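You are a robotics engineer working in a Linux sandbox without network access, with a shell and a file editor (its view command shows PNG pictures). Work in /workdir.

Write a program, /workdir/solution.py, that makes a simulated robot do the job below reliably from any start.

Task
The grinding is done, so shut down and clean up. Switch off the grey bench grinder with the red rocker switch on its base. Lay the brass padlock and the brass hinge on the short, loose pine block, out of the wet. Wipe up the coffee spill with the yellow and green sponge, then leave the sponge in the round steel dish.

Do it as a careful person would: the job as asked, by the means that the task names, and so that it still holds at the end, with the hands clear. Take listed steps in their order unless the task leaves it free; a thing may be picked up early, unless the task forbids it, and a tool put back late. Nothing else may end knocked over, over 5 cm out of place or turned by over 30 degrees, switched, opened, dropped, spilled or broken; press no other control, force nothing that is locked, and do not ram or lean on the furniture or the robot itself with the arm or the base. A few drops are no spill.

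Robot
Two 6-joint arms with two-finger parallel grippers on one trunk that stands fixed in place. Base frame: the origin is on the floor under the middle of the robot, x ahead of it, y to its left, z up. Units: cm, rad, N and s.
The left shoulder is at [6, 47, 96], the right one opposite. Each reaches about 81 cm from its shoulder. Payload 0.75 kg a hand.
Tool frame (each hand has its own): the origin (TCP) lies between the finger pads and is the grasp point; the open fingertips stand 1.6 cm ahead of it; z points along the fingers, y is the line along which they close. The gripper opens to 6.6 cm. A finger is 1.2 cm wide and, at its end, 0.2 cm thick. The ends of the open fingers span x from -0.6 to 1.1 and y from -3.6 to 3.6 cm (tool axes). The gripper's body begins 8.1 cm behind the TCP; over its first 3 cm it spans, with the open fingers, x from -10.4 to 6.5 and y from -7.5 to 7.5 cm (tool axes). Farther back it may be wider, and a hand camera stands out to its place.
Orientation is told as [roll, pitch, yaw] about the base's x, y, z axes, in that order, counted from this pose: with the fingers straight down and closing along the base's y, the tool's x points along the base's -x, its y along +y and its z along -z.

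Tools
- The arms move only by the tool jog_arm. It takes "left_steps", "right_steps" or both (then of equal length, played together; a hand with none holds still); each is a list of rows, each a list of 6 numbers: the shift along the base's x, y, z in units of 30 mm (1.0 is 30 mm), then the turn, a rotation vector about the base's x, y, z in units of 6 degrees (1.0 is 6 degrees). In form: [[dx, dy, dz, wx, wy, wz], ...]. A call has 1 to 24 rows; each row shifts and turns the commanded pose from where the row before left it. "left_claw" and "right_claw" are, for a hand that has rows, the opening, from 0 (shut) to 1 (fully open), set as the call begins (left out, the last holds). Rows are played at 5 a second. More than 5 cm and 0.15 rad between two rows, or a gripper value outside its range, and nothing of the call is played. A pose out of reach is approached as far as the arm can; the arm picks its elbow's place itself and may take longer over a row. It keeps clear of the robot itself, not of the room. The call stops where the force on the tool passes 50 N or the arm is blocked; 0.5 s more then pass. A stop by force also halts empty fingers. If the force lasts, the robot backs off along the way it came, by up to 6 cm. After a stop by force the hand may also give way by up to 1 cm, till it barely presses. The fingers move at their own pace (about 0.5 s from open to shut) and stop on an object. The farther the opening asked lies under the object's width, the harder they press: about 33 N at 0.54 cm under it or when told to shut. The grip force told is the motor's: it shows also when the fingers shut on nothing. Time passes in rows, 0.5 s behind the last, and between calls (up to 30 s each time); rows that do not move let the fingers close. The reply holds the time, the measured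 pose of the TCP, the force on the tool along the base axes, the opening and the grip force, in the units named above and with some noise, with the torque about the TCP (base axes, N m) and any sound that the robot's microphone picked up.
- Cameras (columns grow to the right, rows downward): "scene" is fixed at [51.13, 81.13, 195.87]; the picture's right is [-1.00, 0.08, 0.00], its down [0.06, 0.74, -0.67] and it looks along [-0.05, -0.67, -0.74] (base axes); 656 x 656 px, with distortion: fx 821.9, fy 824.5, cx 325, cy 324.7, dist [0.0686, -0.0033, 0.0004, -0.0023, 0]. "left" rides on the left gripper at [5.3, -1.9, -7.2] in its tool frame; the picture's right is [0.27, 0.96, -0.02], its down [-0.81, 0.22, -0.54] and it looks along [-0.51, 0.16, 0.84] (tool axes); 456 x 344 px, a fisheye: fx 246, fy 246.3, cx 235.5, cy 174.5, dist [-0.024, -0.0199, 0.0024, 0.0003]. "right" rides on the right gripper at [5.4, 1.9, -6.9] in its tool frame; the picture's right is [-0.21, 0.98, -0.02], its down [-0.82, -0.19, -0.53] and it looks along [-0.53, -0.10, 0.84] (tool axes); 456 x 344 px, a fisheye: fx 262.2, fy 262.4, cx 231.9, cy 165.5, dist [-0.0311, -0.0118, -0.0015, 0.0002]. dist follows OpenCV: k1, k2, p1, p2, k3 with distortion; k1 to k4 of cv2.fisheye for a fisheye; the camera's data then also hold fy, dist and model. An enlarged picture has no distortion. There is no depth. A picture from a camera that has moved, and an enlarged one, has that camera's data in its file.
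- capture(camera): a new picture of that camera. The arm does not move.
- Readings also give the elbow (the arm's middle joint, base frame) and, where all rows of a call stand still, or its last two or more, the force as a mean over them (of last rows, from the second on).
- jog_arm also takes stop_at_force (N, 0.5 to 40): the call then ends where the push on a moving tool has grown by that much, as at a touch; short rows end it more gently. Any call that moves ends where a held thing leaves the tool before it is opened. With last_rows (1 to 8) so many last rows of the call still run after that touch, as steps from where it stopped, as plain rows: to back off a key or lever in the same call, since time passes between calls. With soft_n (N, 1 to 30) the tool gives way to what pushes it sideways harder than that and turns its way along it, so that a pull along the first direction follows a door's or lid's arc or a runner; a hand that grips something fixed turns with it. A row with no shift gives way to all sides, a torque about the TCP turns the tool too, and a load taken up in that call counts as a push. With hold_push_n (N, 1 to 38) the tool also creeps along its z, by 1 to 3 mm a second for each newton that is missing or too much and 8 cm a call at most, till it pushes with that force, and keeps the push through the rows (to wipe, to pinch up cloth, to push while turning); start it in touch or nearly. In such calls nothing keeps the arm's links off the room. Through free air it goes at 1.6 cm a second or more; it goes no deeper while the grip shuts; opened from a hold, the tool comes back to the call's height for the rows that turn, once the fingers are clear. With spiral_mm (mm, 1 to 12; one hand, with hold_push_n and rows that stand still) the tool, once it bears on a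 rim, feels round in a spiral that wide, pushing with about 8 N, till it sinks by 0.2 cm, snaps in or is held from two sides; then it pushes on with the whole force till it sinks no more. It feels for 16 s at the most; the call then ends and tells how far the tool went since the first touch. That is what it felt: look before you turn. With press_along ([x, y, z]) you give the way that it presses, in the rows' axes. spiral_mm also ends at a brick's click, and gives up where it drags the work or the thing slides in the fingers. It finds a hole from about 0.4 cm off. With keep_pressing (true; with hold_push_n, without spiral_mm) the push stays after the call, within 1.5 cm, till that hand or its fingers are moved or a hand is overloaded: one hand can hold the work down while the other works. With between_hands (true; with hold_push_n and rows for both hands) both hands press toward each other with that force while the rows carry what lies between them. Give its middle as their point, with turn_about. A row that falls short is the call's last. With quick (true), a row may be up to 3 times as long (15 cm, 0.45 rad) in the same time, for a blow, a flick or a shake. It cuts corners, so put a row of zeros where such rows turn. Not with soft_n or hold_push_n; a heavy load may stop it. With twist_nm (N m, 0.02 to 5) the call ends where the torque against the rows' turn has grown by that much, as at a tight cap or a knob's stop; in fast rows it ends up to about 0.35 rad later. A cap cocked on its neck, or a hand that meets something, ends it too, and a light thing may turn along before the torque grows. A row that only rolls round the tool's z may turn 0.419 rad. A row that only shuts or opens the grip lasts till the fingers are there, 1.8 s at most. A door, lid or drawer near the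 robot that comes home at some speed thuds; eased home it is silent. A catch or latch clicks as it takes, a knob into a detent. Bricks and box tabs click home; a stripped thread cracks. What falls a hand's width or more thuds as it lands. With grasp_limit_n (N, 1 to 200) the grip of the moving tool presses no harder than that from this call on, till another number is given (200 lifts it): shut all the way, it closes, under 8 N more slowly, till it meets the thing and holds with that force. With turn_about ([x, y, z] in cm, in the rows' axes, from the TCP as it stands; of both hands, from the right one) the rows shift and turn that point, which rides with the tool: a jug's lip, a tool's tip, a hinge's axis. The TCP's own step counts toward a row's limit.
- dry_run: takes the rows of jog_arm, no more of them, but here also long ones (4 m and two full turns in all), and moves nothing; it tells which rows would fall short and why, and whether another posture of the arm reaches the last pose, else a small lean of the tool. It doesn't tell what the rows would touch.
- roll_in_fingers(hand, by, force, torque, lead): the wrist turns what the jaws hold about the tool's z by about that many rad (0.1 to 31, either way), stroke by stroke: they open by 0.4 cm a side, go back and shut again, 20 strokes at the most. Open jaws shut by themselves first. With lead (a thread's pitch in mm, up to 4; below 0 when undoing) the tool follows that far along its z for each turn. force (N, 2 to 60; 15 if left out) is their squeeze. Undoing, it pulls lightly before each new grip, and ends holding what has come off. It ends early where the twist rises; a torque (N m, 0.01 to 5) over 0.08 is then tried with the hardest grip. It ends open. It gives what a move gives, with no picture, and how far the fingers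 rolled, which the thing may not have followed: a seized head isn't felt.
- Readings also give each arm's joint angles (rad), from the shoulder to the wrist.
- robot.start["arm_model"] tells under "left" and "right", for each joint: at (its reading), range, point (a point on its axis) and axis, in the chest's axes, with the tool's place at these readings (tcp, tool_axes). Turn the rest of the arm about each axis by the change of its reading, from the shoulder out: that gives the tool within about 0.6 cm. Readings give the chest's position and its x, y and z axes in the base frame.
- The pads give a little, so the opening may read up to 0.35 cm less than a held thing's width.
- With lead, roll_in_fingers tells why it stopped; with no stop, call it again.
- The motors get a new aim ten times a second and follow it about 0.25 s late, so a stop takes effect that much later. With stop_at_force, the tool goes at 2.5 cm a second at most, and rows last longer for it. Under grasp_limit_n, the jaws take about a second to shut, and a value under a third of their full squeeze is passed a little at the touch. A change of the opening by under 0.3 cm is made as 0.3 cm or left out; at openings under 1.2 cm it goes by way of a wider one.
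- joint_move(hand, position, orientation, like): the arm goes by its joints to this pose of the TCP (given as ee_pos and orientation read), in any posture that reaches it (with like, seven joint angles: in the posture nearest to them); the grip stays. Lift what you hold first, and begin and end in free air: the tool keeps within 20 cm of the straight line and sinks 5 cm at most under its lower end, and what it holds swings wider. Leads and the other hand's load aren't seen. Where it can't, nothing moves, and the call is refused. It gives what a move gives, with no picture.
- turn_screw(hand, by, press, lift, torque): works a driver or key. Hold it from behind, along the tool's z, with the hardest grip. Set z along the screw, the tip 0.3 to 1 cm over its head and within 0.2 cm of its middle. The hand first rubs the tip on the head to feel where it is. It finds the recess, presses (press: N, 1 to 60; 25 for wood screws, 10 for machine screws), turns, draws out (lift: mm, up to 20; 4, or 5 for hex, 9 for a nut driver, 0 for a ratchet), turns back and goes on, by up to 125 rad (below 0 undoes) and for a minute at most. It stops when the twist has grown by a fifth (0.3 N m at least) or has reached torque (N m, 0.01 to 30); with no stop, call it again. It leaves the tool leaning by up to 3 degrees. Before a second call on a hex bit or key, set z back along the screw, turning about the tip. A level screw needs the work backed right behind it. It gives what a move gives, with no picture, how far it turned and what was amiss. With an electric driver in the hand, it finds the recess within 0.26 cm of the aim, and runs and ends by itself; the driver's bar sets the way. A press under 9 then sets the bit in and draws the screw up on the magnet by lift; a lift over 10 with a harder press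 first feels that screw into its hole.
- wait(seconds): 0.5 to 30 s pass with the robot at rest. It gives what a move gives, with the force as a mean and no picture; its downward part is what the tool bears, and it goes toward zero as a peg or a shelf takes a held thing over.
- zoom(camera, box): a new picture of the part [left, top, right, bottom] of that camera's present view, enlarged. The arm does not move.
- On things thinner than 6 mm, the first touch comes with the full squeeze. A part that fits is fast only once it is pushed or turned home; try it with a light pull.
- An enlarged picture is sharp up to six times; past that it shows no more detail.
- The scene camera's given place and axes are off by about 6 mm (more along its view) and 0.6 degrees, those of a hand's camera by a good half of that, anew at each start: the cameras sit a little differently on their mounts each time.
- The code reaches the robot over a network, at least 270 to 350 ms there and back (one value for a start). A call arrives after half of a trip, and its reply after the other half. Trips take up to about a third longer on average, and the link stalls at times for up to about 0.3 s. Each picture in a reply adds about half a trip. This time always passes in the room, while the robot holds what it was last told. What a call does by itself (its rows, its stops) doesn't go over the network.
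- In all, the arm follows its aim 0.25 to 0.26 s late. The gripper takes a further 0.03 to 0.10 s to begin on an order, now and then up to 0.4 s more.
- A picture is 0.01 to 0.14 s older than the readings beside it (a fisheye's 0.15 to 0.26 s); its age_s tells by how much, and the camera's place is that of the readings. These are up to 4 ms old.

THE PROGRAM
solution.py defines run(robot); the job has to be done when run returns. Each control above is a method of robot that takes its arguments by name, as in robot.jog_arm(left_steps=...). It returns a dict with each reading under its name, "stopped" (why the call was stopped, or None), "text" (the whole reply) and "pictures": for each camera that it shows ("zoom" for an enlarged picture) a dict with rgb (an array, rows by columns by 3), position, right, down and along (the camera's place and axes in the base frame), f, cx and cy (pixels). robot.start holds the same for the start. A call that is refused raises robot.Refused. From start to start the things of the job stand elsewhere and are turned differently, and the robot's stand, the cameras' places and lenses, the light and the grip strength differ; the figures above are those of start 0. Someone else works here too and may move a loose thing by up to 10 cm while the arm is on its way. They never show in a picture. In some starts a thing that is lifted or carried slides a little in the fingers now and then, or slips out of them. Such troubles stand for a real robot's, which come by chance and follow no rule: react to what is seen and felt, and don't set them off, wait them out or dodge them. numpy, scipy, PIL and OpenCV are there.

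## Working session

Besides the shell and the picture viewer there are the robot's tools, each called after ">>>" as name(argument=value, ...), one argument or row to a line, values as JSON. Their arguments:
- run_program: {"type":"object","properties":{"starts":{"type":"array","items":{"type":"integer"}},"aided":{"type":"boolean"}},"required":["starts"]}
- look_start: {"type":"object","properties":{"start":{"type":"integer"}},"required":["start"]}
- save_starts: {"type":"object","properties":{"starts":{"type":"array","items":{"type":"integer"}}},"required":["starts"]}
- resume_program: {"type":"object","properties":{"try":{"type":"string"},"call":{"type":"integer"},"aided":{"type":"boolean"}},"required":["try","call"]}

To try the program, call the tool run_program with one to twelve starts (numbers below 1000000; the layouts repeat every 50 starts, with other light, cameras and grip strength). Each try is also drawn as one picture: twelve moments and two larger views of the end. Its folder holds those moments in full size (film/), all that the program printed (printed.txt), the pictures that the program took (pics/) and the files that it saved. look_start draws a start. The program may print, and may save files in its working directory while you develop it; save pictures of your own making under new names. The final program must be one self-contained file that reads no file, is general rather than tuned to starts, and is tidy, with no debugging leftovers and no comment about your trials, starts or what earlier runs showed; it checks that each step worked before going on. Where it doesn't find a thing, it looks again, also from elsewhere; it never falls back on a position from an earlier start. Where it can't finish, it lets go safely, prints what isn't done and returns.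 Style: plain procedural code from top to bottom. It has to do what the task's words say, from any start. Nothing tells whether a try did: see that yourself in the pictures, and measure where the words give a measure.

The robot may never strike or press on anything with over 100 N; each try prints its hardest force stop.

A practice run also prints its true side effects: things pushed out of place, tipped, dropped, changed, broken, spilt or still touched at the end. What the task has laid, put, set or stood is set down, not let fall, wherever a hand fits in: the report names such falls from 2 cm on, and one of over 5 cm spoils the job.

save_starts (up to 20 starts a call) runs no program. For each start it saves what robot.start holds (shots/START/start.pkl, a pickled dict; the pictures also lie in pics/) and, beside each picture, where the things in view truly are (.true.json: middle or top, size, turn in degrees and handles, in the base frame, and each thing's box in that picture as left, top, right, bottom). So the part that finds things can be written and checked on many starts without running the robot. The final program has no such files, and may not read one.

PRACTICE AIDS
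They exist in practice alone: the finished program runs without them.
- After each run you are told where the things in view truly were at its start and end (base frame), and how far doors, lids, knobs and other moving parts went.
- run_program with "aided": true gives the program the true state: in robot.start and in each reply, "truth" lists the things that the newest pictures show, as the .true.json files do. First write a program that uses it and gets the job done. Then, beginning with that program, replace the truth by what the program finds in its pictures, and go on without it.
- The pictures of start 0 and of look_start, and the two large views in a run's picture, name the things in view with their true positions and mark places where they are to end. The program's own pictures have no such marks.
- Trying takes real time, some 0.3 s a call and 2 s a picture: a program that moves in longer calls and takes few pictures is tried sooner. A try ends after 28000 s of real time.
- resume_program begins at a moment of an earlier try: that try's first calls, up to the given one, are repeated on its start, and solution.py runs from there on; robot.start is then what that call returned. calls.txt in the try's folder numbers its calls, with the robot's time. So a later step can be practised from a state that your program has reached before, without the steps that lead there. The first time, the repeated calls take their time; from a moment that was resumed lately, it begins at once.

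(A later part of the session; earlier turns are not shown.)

```bash
cd /workdir && ls && ls runs | tail -20 && wc -l src/*.py && cat dev/mk.sh
```

```text
dev
pics
runs
shots
solution.py
src
start0
016_start3
017_start10
017_start19
017_start29
017_start37
018_start10
018_start29
018_start37
019_start37
020_start10
020_start39
021_start39
022_start21
022_start28
022_start29
022_start37
023_start19
023_start21
023_start39
023_start4
   87 src/1_head.py
  233 src/2_see.py
  145 src/3_hand.py
  160 src/4_arm.py
  571 src/5_job.py
 1196 total
#!/bin/bash
# mk.sh [extra files]: solution.py = sources + dev hooks + extras; "mk.sh final" = sources only
cd /workdir
if [ "$1" = final ]; then cat src/[0-9]_*.py > solution.py; else cat src/[0-9]_*.py dev/hook.py "$@" > solution.py; fi
python3 -m py_compile solution.py && rm -rf __pycache__ && wc -l solution.py
```

```bash
cd /workdir && cat src/4_arm.py
```

```text
# ---------------------------------------------------------------- moving the arms

WRIST = 20.0  # from the wrist's middle to the TCP
FULL_STRETCH = 59.3  # the farthest that the wrist works from the shoulder
TRAVEL = 11.0  # the fingertips' height over the bench between two places


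def tool_axes(yaw, lean=0.0, side=0.0):
    """Fingers down and closing across yaw, then their tips leant toward yaw and to its left."""
    return Rotation.from_euler('ZXY', [yaw, side, -lean], degrees=True).as_matrix() @ DOWN


def bearing(hand, place):
    return heading(place - SHOULDER[hand])


def uncorrected(rig, hand, tip, axes):
    """What the motors have to read for the hand to be at this pose on the map."""
    error = rig[hand]['error']
    axes = Rotation.from_rotvec(-error[:3]).as_matrix() @ axes
    return tip - error[3:] - axes @ TIP, axes


def stretch(rig, hand, tip, axes):
    place, axes = uncorrected(rig, hand, tip, axes)
    return np.linalg.norm(place - WRIST * axes[:, 2] - SHOULDER[hand])


def about_shoulder(hand, place, axes):
    """A pose as radius, bearing, height, yaw against the bearing, lean and side lean."""
    yaw, side, pitch = Rotation.from_matrix(axes @ DOWN).as_euler('ZXY', degrees=True)
    way = bearing(hand, place)
    return np.array([apart(place, SHOULDER[hand]), way, place[2], wrap(yaw - way), -pitch, side])


def rows_between(hand, first, last, step):
    """Rows that swing the hand round its shoulder from one read pose to another."""
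    first, last = about_shoulder(hand, *first), about_shoulder(hand, *last)
    for count in range(2, 300):
        way = np.linspace(first, last, count)
        places = [SHOULDER[hand] * [1, 1, 0] + w[0] * unit(w[1]) + w[2] * UP for w in way]
        axes = Rotation.from_matrix([tool_axes(w[1] + w[3], w[4], w[5]) for w in way])
        shifts, turns = np.diff(places, axis=0), (axes[1:] * axes[:-1].inv()).as_rotvec()
        if max(np.linalg.norm(shifts, axis=1)) <= step and max(np.linalg.norm(turns, axis=1)) <= 0.12:
            break
    return np.c_[shifts / 3, np.degrees(turns) / 6].tolist()


def jog(rig, hand, rows, claw=None, **options):
    """Play rows with one hand; tells whether they ran to their end."""
    if claw is not None:
        options[hand + '_claw'] = claw
    for first in range(0, len(rows), 24):
        rig['reply'] = rig['robot'].jog_arm(**{hand + '_steps': rows[first:first + 24]}, **options)
        rig['clicks'] += 'click' in rig['reply']['text']
        if rig['reply']['stopped']:
            return False
    return True


def set_claw(rig, hand, claw, **options):
    jog(rig, hand, [[0.0] * 6] * 3, claw, **options)


def finger_gap(rig, hand):
    return rig['reply'][hand + '_finger_gap']


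def finger_force(rig, hand):
    return rig['reply'][hand + '_finger_force']


def move(rig, hand, tip, axes=None, step=3.5, claw=None):
    """One move of the fingertips toward a place on the map; the soft arm ends a little off it."""
    axes = hand_pose(rig, hand)[1] if axes is None else axes
    goal = uncorrected(rig, hand, tip, axes)
    for _ in range(4):
        rows = rows_between(hand, read_pose(rig['reply'], hand), goal, step)
        if jog(rig, hand, rows + [[0.0] * 6], claw):
            return True
        # A soft thing that shifts in the grip is told as having left it while the fingers still press.
        if 'left the tool' not in rig['reply']['text'] or finger_force(rig, hand) < 1.5:
            break
    return False


def settle(rig, hand, tip, axes, tolerance=0.15, step=3.5):
    """Move, then make up for what the arm falls short; tells whether it came near the place."""
    for _ in range(5):
        if not move(rig, hand, tip, axes, step):
            return False
        miss = np.linalg.norm((hand_pose(rig, hand)[0] - tip) * [1, 1, 0.5])
        if miss < tolerance:
            break
    return miss < 1.0


def rise(rig, hand, height=TRAVEL):
    """Lift the hand, and draw it in as far as its reach requires."""
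    tip, axes = hand_pose(rig, hand)
    if tip[2] < BENCH + height - 1:
        goal = at(tip, height)
        while stretch(rig, hand, goal, axes) > FULL_STRETCH:
            goal -= 0.3 * unit(bearing(hand, tip))
        move(rig, hand, goal, step=2)


def park(rig, hand):
    """Put the hand beside the trunk, where it hides nothing from the scene camera."""
    place = np.array([9.0, np.sign(SHOULDER[hand][1]) * 21, 108.5])
    if apart(hand_pose(rig, hand)[0], place) > 5:
        rise(rig, hand)
        move(rig, hand, place, tool_axes(bearing(hand, place)))


def look(rig, hand):
    """A new picture of the hand's camera, laid on the map."""
    return locate_hand(rig, hand, rig['robot'].capture(camera=hand)['pictures'][hand])


def pinhole(pic):
    return np.array([[pic['f'], 0, pic['cx']], [0, pic['f'], pic['cy']], [0, 0, 1]]) @ camera_axes(pic)


def scene_picture(rig):
    """A sharp picture of the whole scene, joined from four enlarged quarters."""
    scene = rig['robot'].start['pictures']['scene']
    rows, columns = scene['rgb'].shape[:2]
    chart = {key: np.array(scene[key]) for key in ('position', 'right', 'down', 'along')}
    chart.update(f=2 * scene['f'], cx=2 * scene['cx'], cy=2 * scene['cy'],
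                 rgb=np.zeros((2 * rows, 2 * columns, 3), np.uint8),
                 usable=np.zeros((2 * rows, 2 * columns), np.uint8))
    for left, top in ((0, 0), (0.48, 0), (0, 0.48), (0.48, 0.48)):
        box = np.array([left, top, left + 0.52, top + 0.52]) * [columns, rows, columns, rows]
        tile = rig['robot'].zoom(camera='scene', box=box.astype(int).tolist())['pictures']['zoom']
        layers = np.dstack([tile['rgb'], np.full(tile['rgb'].shape[:2], 255, np.uint8)])
        layers = cv2.warpPerspective(layers, pinhole(chart) @ np.linalg.inv(pinhole(tile)),
                                     (2 * columns, 2 * rows), flags=cv2.INTER_CUBIC)
        whole = ~grow(layers[..., 3] < 255, 2)
        chart['rgb'][whole], chart['usable'][whole] = layers[whole, :3], 1
    rgb, shown, _ = top_view(chart, (50, 20), (22, 70), 0, 2)
    chart['wood'] = wood_colour(rgb[shown])
    return chart


def survey(rig):
    for hand in SHOULDER:
        park(rig, hand)
    rig['map'] = scene_picture(rig)


def new_rig(robot):
    rig = {'robot': robot, 'reply': robot.start, 'clicks': 0, 'things': {}}
    for hand in SHOULDER:
        mount = camera_mount(robot.start, hand)
        rig[hand] = {'mount': mount, 'seat': mount['position'], 'open views': [],
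                     'error': np.zeros(6)}
    return rig
```

```bash
cd /workdir && sed -n 1,420p src/5_job.py
```

```text
# ---------------------------------------------------------------- picking and placing

BIAS = [0.0]  # DEBUG
SURE = {'block': 0.8, 'sponge': 0.95, 'dish': 0.88, 'hinge': 0.8, 'padlock': 0.72}  # least scores
OPENING = {'padlock': 0.9, 'hinge': 0.42, 'sponge': 1.0, 'dish': 0.5}
HELD_GAP = {'padlock': (3.0, 4.8), 'hinge': (0.25, 1.0), 'sponge': (3.2, 4.6), 'dish': (0.15, 1.2)}
# Where the fingertips go along a thing, and the hand's yaw against it.
GRIPS = {'padlock': [(0, 0), (0, 180)], 'hinge': [(0, 0), (0, 180)],
         'sponge': [(-1.2, 0), (1.2, 180)]}


def nearer_hand(place):
    return min(SHOULDER, key=lambda hand: apart(place, SHOULDER[hand]))


def within(thing, place):
    """A place along and across a thing, from its middle."""
    offset = (np.asarray(place) - thing['place'])[..., :2]
    return offset @ np.array([unit(thing['yaw'])[:2], unit(thing['yaw'] + 90)[:2]]).T


def raised(pic, height):
    """A picture in which things that lie this high are found as if they lay on the bench."""
    return dict(pic, position=pic['position'] - height * UP)


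def without(pic, name, thing):
    """A picture with a known thing blanked out."""
    turn = Rotation.from_euler('z', thing['yaw'], degrees=True).as_matrix()
    top = shape(name)[0]
    outline = np.r_[top, top * [1, 1, 0]] * [1.06, 1.06, 1] @ turn.T + thing['place']
    usable = pic['usable'].copy()
    cv2.fillConvexPoly(usable, cv2.convexHull(np.rint(project(pic, outline)).astype(np.int32)), 0)
    return dict(pic, usable=usable)


def take_stock(rig):
    """Make a new map and find the things on it, each one where the larger ones leave room."""
    survey(rig)
    chart, rig['things'] = rig['map'], {}
    for name in ('sponge', 'dish', 'block', 'hinge', 'padlock'):
        fits = [fit for fit in find(chart, name, MAP_MIDDLE, MAP_HALF, 4) if fit['score'] > SURE[name]]
        if fits:
            rig['things'][name] = fits[0]
            chart = without(chart, name, fits[0])


def search_bench(rig):
    """Pictures of the whole bench from the hands' cameras."""
    pictures = []
    for hand, ways in (('left', (-60, -40, -20, 10, 40)), ('right', (45, 25, 5))):
        rise(rig, hand)
        for way in ways:
            tip = at(SHOULDER[hand] + 28 * unit(way), 22)
            move(rig, hand, tip, tool_axes(way, 0), claw=1)
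            pictures.append(dict(look(rig, hand), middle=tip + 14 * unit(way)))
        park(rig, hand)
    return pictures


def locate(rig, name):
    """A thing as the map shows it, or else as the hands' cameras find it, or None."""
    if name not in rig['things']:
        fits = [find(pic, name, pic['middle'], 22, 3)[0] for pic in search_bench(rig)]
        best = max(fits, key=lambda fit: fit['score'])
        if best['score'] > SURE[name]:
            rig['things'][name] = best
    return rig['things'].get(name)


def spot(pic, name, thing):
    """The best fit of a thing in a picture, where it was last seen or up to a hand's width off."""
    fits = [refine(pic, name, thing)] + find(pic, name, thing['place'], 11, 2)
    best = max(fits, key=lambda fit: fit['score'] - 0.008 * apart(fit['place'], thing['place']))
    best['yaw'] = thing['yaw'] + wrap(best['yaw'] - thing['yaw'], 360 if name == 'padlock' else 180)
    return best


def strain(rig, hand, tip, yaw, lean):
    """How near a pose takes the arm to the ends of its reach and of its wrist's roll."""
    return (3 * max(0, stretch(rig, hand, tip, tool_axes(yaw, lean)) - FULL_STRETCH + 1)
            + 0.2 * max(0, abs(wrap(yaw - bearing(hand, tip))) - 135))


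def grip_pose(thing, grip):
    """The fingertips' place and the hand's yaw for this grip on a thing."""
    return thing['place'] + grip[0] * unit(thing['yaw']), thing['yaw'] + grip[1]


def gripped_thing(tip, yaw, grip):
    """Where a thing lies that the fingertips hold with this grip."""
    return {'place': tip - grip[0] * unit(yaw - grip[1]), 'yaw': yaw - grip[1]}


def grip_cost(rig, hand, thing, grip, lean):
    """Low for a grip within easy reach that keeps the hand's bulk off the tall tools at the back."""
    place, yaw = grip_pose(thing, grip)
    return (strain(rig, hand, at(place, 4), yaw, lean) + 0.15 * abs(lean - 20)
            - np.cos(np.radians(yaw - 15)))


def creep(rig, hand, contact, way, axes, early=1.0, late=0.6, give=0.4):
    """Step along a line till the hand is held up near where contact is due, or something clicks."""
    lag, clicks = 0.0, rig['clicks']
    for _ in range(40):
        before = (hand_pose(rig, hand)[0] - contact) @ way
        if before > late or lag > (give if before > -early else 2.2) or rig['clicks'] != clicks:
            break
        if not move(rig, hand, contact + (before + 0.3) * way, axes):
            break
        gain = (hand_pose(rig, hand)[0] - contact) @ way - before
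        lag = 0.0 if gain > 0.18 else lag + 0.3 - gain


def holds(rig, hand, name):
    least, most = HELD_GAP[name]
    return least < finger_gap(rig, hand) < most and finger_force(rig, hand) > 1.5


def hover_over(rig, hand, name):
    """Bring the open hand over a thing, following it if it is moved; gives grip and lean, or None."""
    thing, chosen, stayed = rig['things'][name], None, False
    for _ in range(6):
        costs = {(grip, lean): grip_cost(rig, hand, thing, grip, lean)
                 for grip in GRIPS[name] for lean in range(-20, 41, 5)}
        near = stayed and costs[chosen] < min(costs.values()) + 2
        chosen = chosen if near else min(costs, key=costs.get)
        place, yaw = grip_pose(thing, chosen[0])
        axes = tool_axes(yaw, chosen[1])
        if near:
            settle(rig, hand, at(place - 1.5 * unit(yaw), 5.5), axes, 0.4)
        else:
            move(rig, hand, at(place - 3 * unit(yaw) - 3 * unit(bearing(hand, place)), 9), axes, claw=1)
        seen = spot(look(rig, hand), name, thing)
        if seen['score'] < SURE[name] - 0.1:
            return None
        stayed = apart(seen['place'], thing['place']) < 1.5 and abs(seen['yaw'] - thing['yaw']) < 12
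        thing = rig['things'][name] = seen
        if near and stayed:
            return chosen
    return None


def centre_on_sponge(rig, hand, sponge, grip, bias):
    """Sink to just over the sponge, steering by the camera to keep it between the fingers."""
    drift = 0.2
    for _ in range(25):
        sponge = midline(look(rig, hand), sponge)
        place, yaw = grip_pose(sponge, grip)
        tip, axes = hand_pose(rig, hand)
        miss, clearance = (place - tip) @ unit(yaw + 90) + bias, tip[2] - BENCH - 3.6
        drift = (drift + miss) / 2
        if clearance < 0 or (clearance < 0.5 and abs(drift) < 0.02 and abs(miss) < 0.04):
            break
        step = np.clip(0.8 * miss, -0.3, 0.3) * unit(yaw + 90) - (0.05 + 0.2 * clearance) * UP
        roll = np.clip(0.6 * wrap(heading(axes[:, 1]) - 90 - yaw), -3, 3)
        move(rig, hand, tip + step, axes @ Rotation.from_euler('z', roll, degrees=True).as_matrix())
    return sponge


def grip_sponge(rig, hand, grip, lean):
    """Take the sponge across its width, which leaves the open fingers under a millimetre of play."""
    sponge, bias = rig['things']['sponge'], BIAS[0]
    for _ in range(6):
        place, yaw = grip_pose(sponge, grip)
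        settle(rig, hand, at(place, 7), tool_axes(yaw, lean), 0.4, step=1.5)
        seen = spot(look(rig, hand), 'sponge', sponge)
        if seen['score'] > SURE['sponge'] - 0.1:
            if apart(seen['place'], sponge['place']) > 3:
                return False
            sponge = seen
            place, yaw = grip_pose(sponge, grip)
            settle(rig, hand, at(place, 6.6), tool_axes(yaw, lean), 0.4)
        sponge = centre_on_sponge(rig, hand, sponge, grip, bias)
        for height in (2.5, 1.9, 1.3, 1.3):
            move(rig, hand, at(hand_pose(rig, hand)[0], height), step=0.8)
            side = dented_side(look(rig, hand), hand_pose(rig, hand)[0], yaw)
            if side:
                break
        if not side:
            set_claw(rig, hand, 0.55)
            if finger_force(rig, hand) > 5:
                return True
            set_claw(rig, hand, 1)
        # A finger that bears on the edge leaves it inward: drawn outward it would roll the sponge over.
        tip = hand_pose(rig, hand)[0] - 0.8 * side * unit(yaw + 90)
        for lift in (0, 1, 2, 3):
            move(rig, hand, tip + lift * UP, step=0.8)
        bias += 0.05 * side
    return False


def grip_brass(rig, hand, name, grip, lean):
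    """Shut the fingers on the padlock's body or on the hinge's knuckle."""
    thing = rig['things'][name]
    place, yaw = grip_pose(thing, grip)
    axes = tool_axes(yaw, lean)
    set_claw(rig, hand, OPENING[name])
    settle(rig, hand, at(place, max(HEIGHT[name] + 1, 2)), axes, 0.2, step=1.5)
    seen = refine(look(rig, hand), name, thing)
    if seen['score'] < 0.7 * thing['score']:
        return False
    floor = 0.55 * abs(np.sin(np.radians(lean))) + (HEIGHT[name] if name == 'hinge' else 0)
    creep(rig, hand, at(grip_pose(seen, grip)[0], floor), -UP, axes, late=0.6 if name == 'hinge' else -0.3)
    set_claw(rig, hand, 0)
    if holds(rig, hand, name):
        return True
    set_claw(rig, hand, max(OPENING[name], min(1, (finger_gap(rig, hand) + 1.8) / 6.6)))
    return False


def pick(rig, hand, name):
    """Grip a thing on the bench; gives how it lies in the hand and where it was taken, or None."""
    chosen = hover_over(rig, hand, name)
    if chosen is None:
        return None
    if not (grip_sponge(rig, hand, *chosen) if name == 'sponge' else grip_brass(rig, hand, name, *chosen)):
        return None
    tip, axes = hand_pose(rig, hand)
    return {'grip': chosen[0], 'lean': chosen[1], 'size': rig['things'][name]['size'],
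            'height': tip[2] - BENCH, 'home': (tip, axes)}


def look_past(rig, hand, name, held):
    """A picture of the hand's camera without the thing that the hand holds."""
    pic = look(rig, hand)
    tip, axes = hand_pose(rig, hand)
    return without(pic, name, gripped_thing(tip - held['height'] * UP, heading(-axes[:, 0]), held['grip']))


def pose_on_block(rig, hand, name, held):
    """The place, yaw and lean that lay a brass part on its own half of the block."""
    block = rig['things']['block']
    end = unit(rig['far end'] + wrap(block['yaw'] - rig['far end'], 180))
    length, width, ahead, half = (6.25, 4, 1.3, 1) if name == 'padlock' else (7.6, 6.3, 0, -1)
    options = []
    for turn in range(0, 360, 15):
        yaw = block['yaw'] + turn
        along, across = abs(unit(turn)[:2]) * held['size'] / 2
        extent, breadth = length * along + width * across, length * across + width * along
        place = (block['place'] + half * end * max(6.4 - extent, extent + 0.4 + 0.6 * half - 0.25)
                 - ahead * held['size'] * unit(yaw - held['grip'][1]))
        for more in (-10, -5, 0, 5, 10, 15, 20):
            lean = held['lean'] + more
            cost = (strain(rig, hand, at(place, HEIGHT['block'] + 2), yaw, lean) + 0.15 * abs(more)
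                    + 2 * extent + max(0, breadth - 3.8) - np.cos(np.radians(yaw - bearing(hand, place))))
            options.append((cost, place, yaw, lean))
    return min(options, key=lambda option: option[0])[1:]


def pose_in_dish(rig, hand, name, held):
    """The place, yaw and lean that lay the sponge in the middle of the dish."""
    middle = rig['things']['dish']['place']
    place, yaw = grip_pose({'place': middle, 'yaw': bearing(hand, middle) - held['grip'][1]}, held['grip'])
    return place, yaw, min(held['lean'] + np.arange(0, 25, 2),
                           key=lambda lean: strain(rig, hand, at(place, 4), yaw, lean) + 0.15 * lean)


def put(rig, hand, name, held, target):
    """Carry a held thing to the block or the dish and set it down, or back if that is not found."""
    plan, floor = (pose_on_block, HEIGHT['block']) if target == 'block' else (pose_in_dish, 0.3)
    height = held['height'] + HEIGHT[target] + 2.2
    rise(rig, hand, height + 1.5)
    for _ in range(5):
        place, yaw, lean = plan(rig, hand, name, held)
        settle(rig, hand, at(place, height), tool_axes(yaw, lean), 0.5, step=2.5)
        if not holds(rig, hand, name):
            return
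        known = rig['things'][target]
        seen = spot(look_past(rig, hand, name, held), target, known)
        if seen['score'] < 0.5:
            seen = max(seen, spot(scene_picture(rig), target, known), key=lambda fit: fit['score'])
        if seen['score'] > 0.4:
            rig['things'][target] = seen
            if apart(seen['place'], known['place']) < 0.8:
                place, yaw, lean = plan(rig, hand, name, held)
                return set_down(rig, hand, name, at(place, held['height'] + floor), tool_axes(yaw, lean))
        else:
            move(rig, hand, at(held['home'][0], height), held['home'][1], step=2.5)
            seen = find(scene_picture(rig), target, MAP_MIDDLE, MAP_HALF, 4)[0]
            if seen['score'] < SURE[target]:
                break
            rig['things'][target] = seen
    set_down(rig, hand, name, *held['home'])


def set_down(rig, hand, name, tip, axes):
    """Lower a held thing till it rests, then open the fingers and take them off it."""
    settle(rig, hand, at(tip, hand_pose(rig, hand)[0][2] - BENCH), axes, 0.3, step=2.5)
    move(rig, hand, tip + 1.8 * UP, axes, step=1.2)
    creep(rig, hand, tip, -UP, axes, early=1.4, late=0.1 if name == 'sponge' else 0.8)
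    let_go(rig, hand, name)


def let_go(rig, hand, name):
    """Open the fingers just clear of a thing that rests, and lift them off it."""
    tip, axes = hand_pose(rig, hand)
    if name == 'sponge':
        # It may cling to the fingertips, so they leave low over the dish's rim, which keeps it back.
        set_claw(rig, hand, 1)
        way = [at(tip + back * unit(heading(axes[:, 0])), height) for back, height in
               ((1, 2.8), (2.2, 3.8), (-0.5, 4.3), (2.2, 4.9), (2.4, 5.7), (2.6, 5.7), (10, 5.9))]
    else:
        set_claw(rig, hand, min(1, (finger_gap(rig, hand) + 1.8) / 6.6))
        way = [tip + lift * UP for lift in (1, 2, 3.5)]
    for place in way:
        move(rig, hand, place, axes, step=1)
    rise(rig, hand)


# ---------------------------------------------------------------- the grinder

def switched_off(rig):
    return rig['clicks'] % 2 == 1


def sight_rocker(rig, hand, hint):
    """The rocker's middle as a hand's camera sees it, looking along the back of the bench."""
    for aside in (0, -12, 12, -24, 24):
        way = bearing(hand, hint + [0, aside, 0])
        distance = min(apart(hint, SHOULDER[hand]) - 17, 60)
        move(rig, hand, at(SHOULDER[hand] + distance * unit(way), TRAVEL), tool_axes(way, 25), claw=1)
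        rocker = find_rocker(look(rig, hand), hint + [0, aside, 0], 16)
        if rocker is not None:
            way = bearing(hand, rocker)
            settle(rig, hand, at(rocker - 12 * unit(way), 7.5), tool_axes(way, 40), 0.6)
            closer = find_rocker(look(rig, hand), rocker, 6)
            return rocker if closer is None else closer
    return None


def finger_lean(rig, hand, rocker):
    """The lean at which the fingers reach the rocker with the hand clear of things, or None."""
    way = bearing(hand, rocker)
    for lean in range(44, 65, 2):
        axes = tool_axes(way, lean)
        if stretch(rig, hand, at(rocker + 0.2 * unit(way), 3.4), axes) > FULL_STRETCH:
            continue
        tips = [at(rocker - back * unit(way), 3.4) for back in (0, 1.5, 3)]
        parts = [(tip + axes @ part, size) for tip in tips
                 for part, size in ((np.zeros(3), 2.5), (rig[hand]['seat'], 1.8))]
        if not any(apart(part, rig['things'][name]['place']) < radius + size + 0.7
                   and part[2] - size < BENCH + HEIGHT[name]
                   for name, radius in (('dish', DISH_RIM), ('sponge', 5.5)) if name in rig['things']
                   for part, size in parts):
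            return lean
    return None


def press_with_fingers(rig, hand, rocker, lean):
    """Push the rocker's raised upper half with the shut fingers."""
    way = bearing(hand, rocker)
    axes, forward = tool_axes(way, lean), unit(way)
    move(rig, hand, at(rocker - 3 * forward, 7), axes, step=2, claw=0.55)
    settle(rig, hand, at(rocker - 2.5 * forward, 3.6), axes, 0.3, step=1.5)
    closer = find_rocker(look(rig, hand), rocker, 5)
    if closer is not None:
        rocker = rocker + (closer - rocker) @ axes[:, 1] * axes[:, 1]
    set_claw(rig, hand, 0)
    for height in (3.35, 3.0, 3.7):
        settle(rig, hand, at(rocker - 2 * forward, height), axes, 0.2)
        creep(rig, hand, at(rocker - 0.5 * forward, height), forward, axes, 0.6, 1.0, 0.9)
        move(rig, hand, at(rocker - 3 * forward, height + 0.5), axes, step=1.5)
        if switched_off(rig):
            break
    move(rig, hand, at(rocker - 4 * forward, 9), axes, step=2)
    move(rig, hand, at(rocker - 16 * forward, TRAVEL), tool_axes(way, 30))


def grip_dish(rig, hand, way):
    """Take the dish by its near wall, the hand leant so that it reaches far along this bearing."""
    side = np.sign(rig[hand]['seat'][1])
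    axes, inward = tool_axes(way - 45 * side, 35, 21 * side), unit(way + 45 * side)
    for attempt in range(4):
        dish = rig['things']['dish']
        move(rig, hand, at(dish['place'] - 8 * inward, 7 if attempt else 9), axes, claw=OPENING['dish'])
        seen = rig['things']['dish'] = spot(look(rig, hand), 'dish', dish)
        if seen['score'] < 0.55:
            return False
        if attempt and apart(seen['place'], dish['place']) < 1:
            break
    settle(rig, hand, at(seen['place'] - 7.8 * inward, 5.8), axes, 0.3)
    settle(rig, hand, at(seen['place'] - 6.4 * inward, 2.2), axes, 0.2, step=1)
    set_claw(rig, hand, 0)
    return holds(rig, hand, 'dish')


def slide_dish(rig, hand, tip, axes):
    """Slide the held dish over the bench in a straight line; tells whether it is still held."""
    start = at(hand_pose(rig, hand)[0], tip[2] - BENCH)
    for place in np.linspace(start, tip, 2 + int(apart(start, tip) / 3))[1:]:
        if holds(rig, hand, 'dish'):
            move(rig, hand, place, axes, step=1.2)
    return holds(rig, hand, 'dish')


def press_with_dish(rig, hand, rocker):
    """Push a rocker that the fingers cannot reach with the dish's rim, and put the dish back."""
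    home = None
    for _ in range(4):
        if locate(rig, 'dish') is None:
            return
        if home is not None and switched_off(rig) and apart(rig['things']['dish']['place'], home) < 3:
            return
        if grip_dish(rig, hand, bearing(hand, rocker)):
            tip, axes = hand_pose(rig, hand)
            offset = tip - rig['things']['dish']['place']
            home = rig['things']['dish']['place'] if home is None else home
            contact = at(rocker - DISH_RIM * unit(0), 0) + offset
            if not switched_off(rig) and slide_dish(rig, hand, contact - 2.5 * unit(0), axes):
                look(rig, hand)
                creep(rig, hand, contact, unit(0), axes, 0.6, 1.5, 0.9)
                slide_dish(rig, hand, contact - 3 * unit(0), axes)
            if slide_dish(rig, hand, home + offset, axes):
                settle(rig, hand, home + offset, axes, 0.3)
        let_go(rig, hand, 'dish')
        take_stock(rig)


def switch_off_grinder(rig):
```

```bash
cd /workdir && sed -n 420,600p src/5_job.py; cat dev/hook.py; cat dev/x4.py
```

```text
def switch_off_grinder(rig):
    hint = find_rocker(rig['map'], MAP_MIDDLE, MAP_HALF)
    hints = [] if hint is None else [hint]
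    hints += [at(SHOULDER[hand] + 78 * unit(way), 0) for hand, way in (('right', 15), ('left', -15))]
    for hint in hints:
        hand = nearer_hand(hint)
        rocker = sight_rocker(rig, hand, hint)
        if rocker is not None:
            lean = finger_lean(rig, hand, rocker)
            if lean is not None:
                press_with_fingers(rig, hand, rocker, lean)
            if not switched_off(rig):
                press_with_dish(rig, hand, rocker)
        park(rig, hand)
        if rocker is not None:
            break
    return switched_off(rig)


# ---------------------------------------------------------------- the brass parts

def lies_on_block(rig, name):
    block = rig['things'].get('block')
    if block is None:
        return False
    fit = find(raised(rig['map'], HEIGHT['block']), name, block['place'], 7, 3)[0]
    return fit['score'] > 0.6 and all(abs(within(block, fit['place'])) < (6.5, 3.5))


def lay_on_block(rig, name):
    for _ in range(4):
        block, thing = locate(rig, 'block'), locate(rig, name)
        if block is not None and thing is not None:
            hand = nearer_hand((block['place'] + thing['place']) / 2)
            way = bearing(hand, block['place'])
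            rig.setdefault('far end', way + wrap(block['yaw'] - way, 180))
            held = pick(rig, hand, name)
            if held is not None:
                put(rig, hand, name, held, 'block')
        take_stock(rig)
        if lies_on_block(rig, name):
            return True
    return False


# ---------------------------------------------------------------- the spill and the sponge

def room_for_sponge(rig, sponge):
    """Whether the sponge can lie so without pushing the block or the dish."""
    turn = Rotation.from_euler('z', sponge['yaw'], degrees=True).as_matrix()
    area = np.mgrid[-4.7:4.7:20j, -3.1:3.1:14j, 0:1].reshape(3, -1).T @ turn.T + sponge['place']
    block, dish = rig['things'].get('block'), rig['things'].get('dish')
    return not (block is not None and (abs(within(block, area)) < (7.6, 4.6)).all(1).any()
                or dish is not None and np.linalg.norm(within(dish, area), axis=1).min() < DISH_RIM + 0.5)


def strokes(rig, wet, yaw):
    """The sponge's way in sideways strokes over the wet places, and the share that it covers."""
    frame = {'place': wet.mean(0), 'yaw': yaw}
    cells = within(frame, wet)
    low, high = cells.min(0), cells.max(0)
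    spread = max(1, (high[0] - low[0]) / 2 - 2)
    ends, covered = [], np.zeros(len(wet), bool)
    for lane in (low[0] + high[0]) / 2 + spread * np.array([1, 0, -1]):
        middle = frame['place'] + lane * unit(yaw)
        free = [s for s in np.arange(low[1] - 1.5, high[1] + 1.5, 0.25)
                if room_for_sponge(rig, {'place': middle + s * unit(yaw + 90), 'yaw': yaw})]
        if free:
            free = max(np.split(free, np.flatnonzero(np.diff(free) > 0.3) + 1), key=len)
            ends += [middle + s * unit(yaw + 90) for s in (free.mean(), free[0], free[-1], free.mean())]
            covered |= ((abs(cells[:, 0] - lane) < 4) & (cells[:, 1] > free[0] - 2)
                        & (cells[:, 1] < free[-1] + 2))
    return ends, covered.mean()


def wipe(rig, hand, held, wet, press):
    """Press the held sponge on the bench and rub it over the wet places."""
    way = bearing(hand, wet.mean(0))
    yaw = max(way + np.arange(-90, 91, 15), key=lambda y: strokes(rig, wet, y)[1] - abs(y - way) / 5000)
    ends = [end - abs(held['grip'][0]) * unit(yaw) for end in strokes(rig, wet, yaw)[0]]
    axes, height = tool_axes(yaw, held['lean']), max(0.8, held['height'] - press)
    if not ends:
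        return
    rise(rig, hand, held['height'] + 7.5)
    settle(rig, hand, at(ends[1], held['height'] + 6), axes, 0.5, step=2.5)
    look(rig, hand)
    for lift in (3, 1.5, 0.6, 0):
        move(rig, hand, at(ends[1], height + lift), axes, step=1.5)
    for first, last in zip(ends[1:], ends[2:]):
        for place in np.linspace(first, last, 2 + int(apart(first, last) / 5))[1:]:
            if holds(rig, hand, 'sponge'):
                move(rig, hand, at(place, height), axes, step=1.2)
    rise(rig, hand, held['height'] + 7.5)


def spill_left(rig, pic):
    """What a picture of the scene shows to be left of the spill, or None where it is gone."""
    for name in ('block', 'dish'):
        if name in rig['things']:
            pic = without(pic, name, rig['things'][name])
    wet = still_wet(pic, rig['spill'])
    return wet if len(wet) > 8 else None


def lies_in_dish(rig):
    sponge, dish = rig['things'].get('sponge'), rig['things'].get('dish')
    return sponge is not None and dish is not None and apart(sponge['place'], dish['place']) < 3.5


def wipe_spill(rig):
    """Wipe till the bench is seen to be dry, then set the sponge in the dish."""
    rig['spill'] = wet = find_spill(rig['map'])
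    if wet is None:
        found = [spill for spill in map(find_spill, search_bench(rig)) if spill is not None]
        if not found:
            return False
        rig['spill'] = wet = max(found, key=len)
    away = unit(heading(wet.mean(0) - rig['map']['position']))
    for _ in range(4):
        if locate(rig, 'sponge') is not None and locate(rig, 'dish') is not None:
            hand = nearer_hand(rig['things']['dish']['place'])
            held = pick(rig, hand, 'sponge')
            for press in (0.35, 0.5, 0.65, 0.8):
                if held is not None and wet is not None and holds(rig, hand, 'sponge'):
                    wipe(rig, hand, held, wet, press)
                    move(rig, hand, at(rig['spill'].mean(0) + 13 * away, held['height'] + 6.5), step=2.5)
                    wet = spill_left(rig, scene_picture(rig))
            if held is not None and holds(rig, hand, 'sponge'):
                put(rig, hand, 'sponge', held, 'dish')
        take_stock(rig)
        if lies_in_dish(rig):
            break
    return spill_left(rig, rig['map']) is None


# ---------------------------------------------------------------- the job

def run(robot):
    rig = new_rig(robot)
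    steps = ['switch off the grinder', 'lay the padlock on the block', 'lay the hinge on the block',
             'wipe up the spill', 'leave the sponge in the dish']
    done = 0
    try:
        take_stock(rig)
        done += switch_off_grinder(rig)
        done += done == 1 and lay_on_block(rig, 'padlock')
        done += done == 2 and lay_on_block(rig, 'hinge')
        done += done == 3 and wipe_spill(rig)
        done += done == 4 and lies_in_dish(rig)
    except robot.Refused as refusal:
        print('The robot refused a call:', refusal)
    print('Not done: ' + ', '.join(steps[done:]) if steps[done:] else 'All done.')

# ---- dev hooks
import pickle, time
np.set_printoptions(precision=2,suppress=True,linewidth=170)
_STD=('time_s','left_','right_','chest','right joints','left joints')
_log=open('log.txt','w'); _n=[0]
def LOG(*a): print(*a,file=_log,flush=True)
def SHOW(rig,hand,tag='',out=print):
    r=rig['reply']; tip,axes=hand_pose(rig,hand); v=about_shoulder(hand,tip,axes)
    out(tag,'t%.0f'%r['time_s'],hand[0],tip-[0,0,BENCH],'r%.1f ylS'%v[0],np.r_[wrap(v[1]+v[3]),v[4:]].round(1),'W%.1f'%stretch(rig,hand,tip,axes),'F',np.round(r[hand+'_contact_force']),'gap',r[hand+'_finger_gap'],r[hand+'_finger_force'],[l[:200] for l in r['text'].split('\n') if not l.startswith(_STD)] or '')
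_jog=jog
def jog(rig,hand,rows,claw=None,**o):
    import sys
    ok=_jog(rig,hand,rows,claw,**o); f=sys._getframe(1)
    while f.f_code.co_name in('move','settle','set_claw'): f=f.f_back
    SHOW(rig,hand,'  %s[%d]'%(f.f_code.co_name,len(rows)),LOG)
    if not ok: SHOW(rig,hand,'STOP in %s'%f.f_code.co_name)
    return ok
def SZ(rig,P,rad=14):
    sc=rig['robot'].start['pictures']['scene']; u=project(dict(sc,model=None),P); r=rad*sc['f']/np.linalg.norm(np.array(P)-sc['position']); u=np.clip(u,r,656-r)
    z=rig['robot'].zoom(camera='scene',box=[int(u[0]-r),int(u[1]-r),int(u[0]+r),int(u[1]+r)]); _n[0]+=1
    cv2.imwrite('d%03d_z.png'%_n[0],z['pictures']['zoom']['rgb'][...,::-1]); return z
_look=look
def look(rig,hand):
    pic=_look(rig,hand); _n[0]+=1; e=rig[hand]['error']
    SHOW(rig,hand,'LOOK %d %s err %s %s'%(_n[0],pic['located'],np.degrees(e[:3]).round(1),e[3:]),LOG)
    cv2.imwrite('d%03d_%s.png'%(_n[0],hand[0]),pic['rgb'][...,::-1]); pickle.dump(pic,open('d%03d.pkl'%_n[0],'wb')); return pic
_survey=survey
def survey(rig):
    _survey(rig); _n[0]+=1; LOG('SURVEY',_n[0]); pickle.dump(rig['map'],open('map%03d.pkl'%_n[0],'wb'))
def _fmt(o):
    if isinstance(o,dict): return '{'+' '.join('%s=%s'%(k[:3],_fmt(v)) for k,v in o.items())+'}' if len(o)<7 else '{..}'
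    if isinstance(o,(tuple,list)): return '('+','.join(map(_fmt,o))+')' if len(o)<5 else '[%d]'%len(o)
    if isinstance(o,(float,np.floating)): return '%.2f'%o
    if isinstance(o,np.ndarray): return str(o.round(1)) if o.size<7 else 'arr%d'%len(o)
    return str(o)
def _trace(name):
    f=globals()[name]
    def g(*a,**k):
        r=f(*a,**k); LOG('>',name,*[x for x in a if isinstance(x,str)],'->',_fmt(a[0]['things'] if name=='take_stock' else r)); return r
    globals()[name]=g
for _f in 'take_stock spot find_rocker finger_lean pick put hover_over grip_dish pose_in_dish pose_on_block lies_on_block lies_in_dish search_bench still_wet dented_side grip_sponge'.split():
    if _f in globals(): _trace(_f)
_creep=creep
def creep(rig,hand,contact,way,*a,**k):
    r=_creep(rig,hand,contact,way,*a,**k); LOG('> creep ended',hand_pose(rig,hand)[0]-contact,'clicks',rig['clicks']); SZ(rig,hand_pose(rig,hand)[0]+4*way*[1,1,0],11); return r
_sp=scene_picture
def scene_picture(rig):
    import sys
    m=_sp(rig)
    if sys._getframe(1).f_code.co_name!='survey': _n[0]+=1; LOG('SCENE',_n[0]); pickle.dump(m,open('map%03d.pkl'%_n[0],'wb'))
    return m
_ds=dented_side
def dented_side(*a):
    r=_ds(*a)
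    if r: print('dent',r,'look',_n[0],'z%.1f'%(a[1][2]-BENCH))
    return r
_lg=let_go
def let_go(rig,hand,name):
    p=hand_pose(rig,hand)[0]; _lg(rig,hand,name); SZ(rig,p,11)
_lob=lies_on_block
def lies_on_block(rig,name):
    b=rig['things'].get('block')
    if b: LOG('ONBLOCK',name,[(round(f['score'],2),within(b,f['place']).round(1)) for f in find(raised(rig['map'],4.4),name,b['place'],7,3)])
    return _lob(rig,name)
_sw=still_wet
def still_wet(*a):
    r=_sw(*a); print('wet',len(r),end='; '); return r
def run(robot):
    rig=new_rig(robot); take_stock(rig); BIAS[0]=B0*(1 if int(rig['things']['sponge']['place'][0])%2 else -1); print('bias',BIAS)
    print(wipe_spill(rig),lies_in_dish(rig)); SZ(rig,rig['spill'].mean(0),9); SZ(rig,at(rig['things']['dish']['place'],2),10)
B0=.15
```

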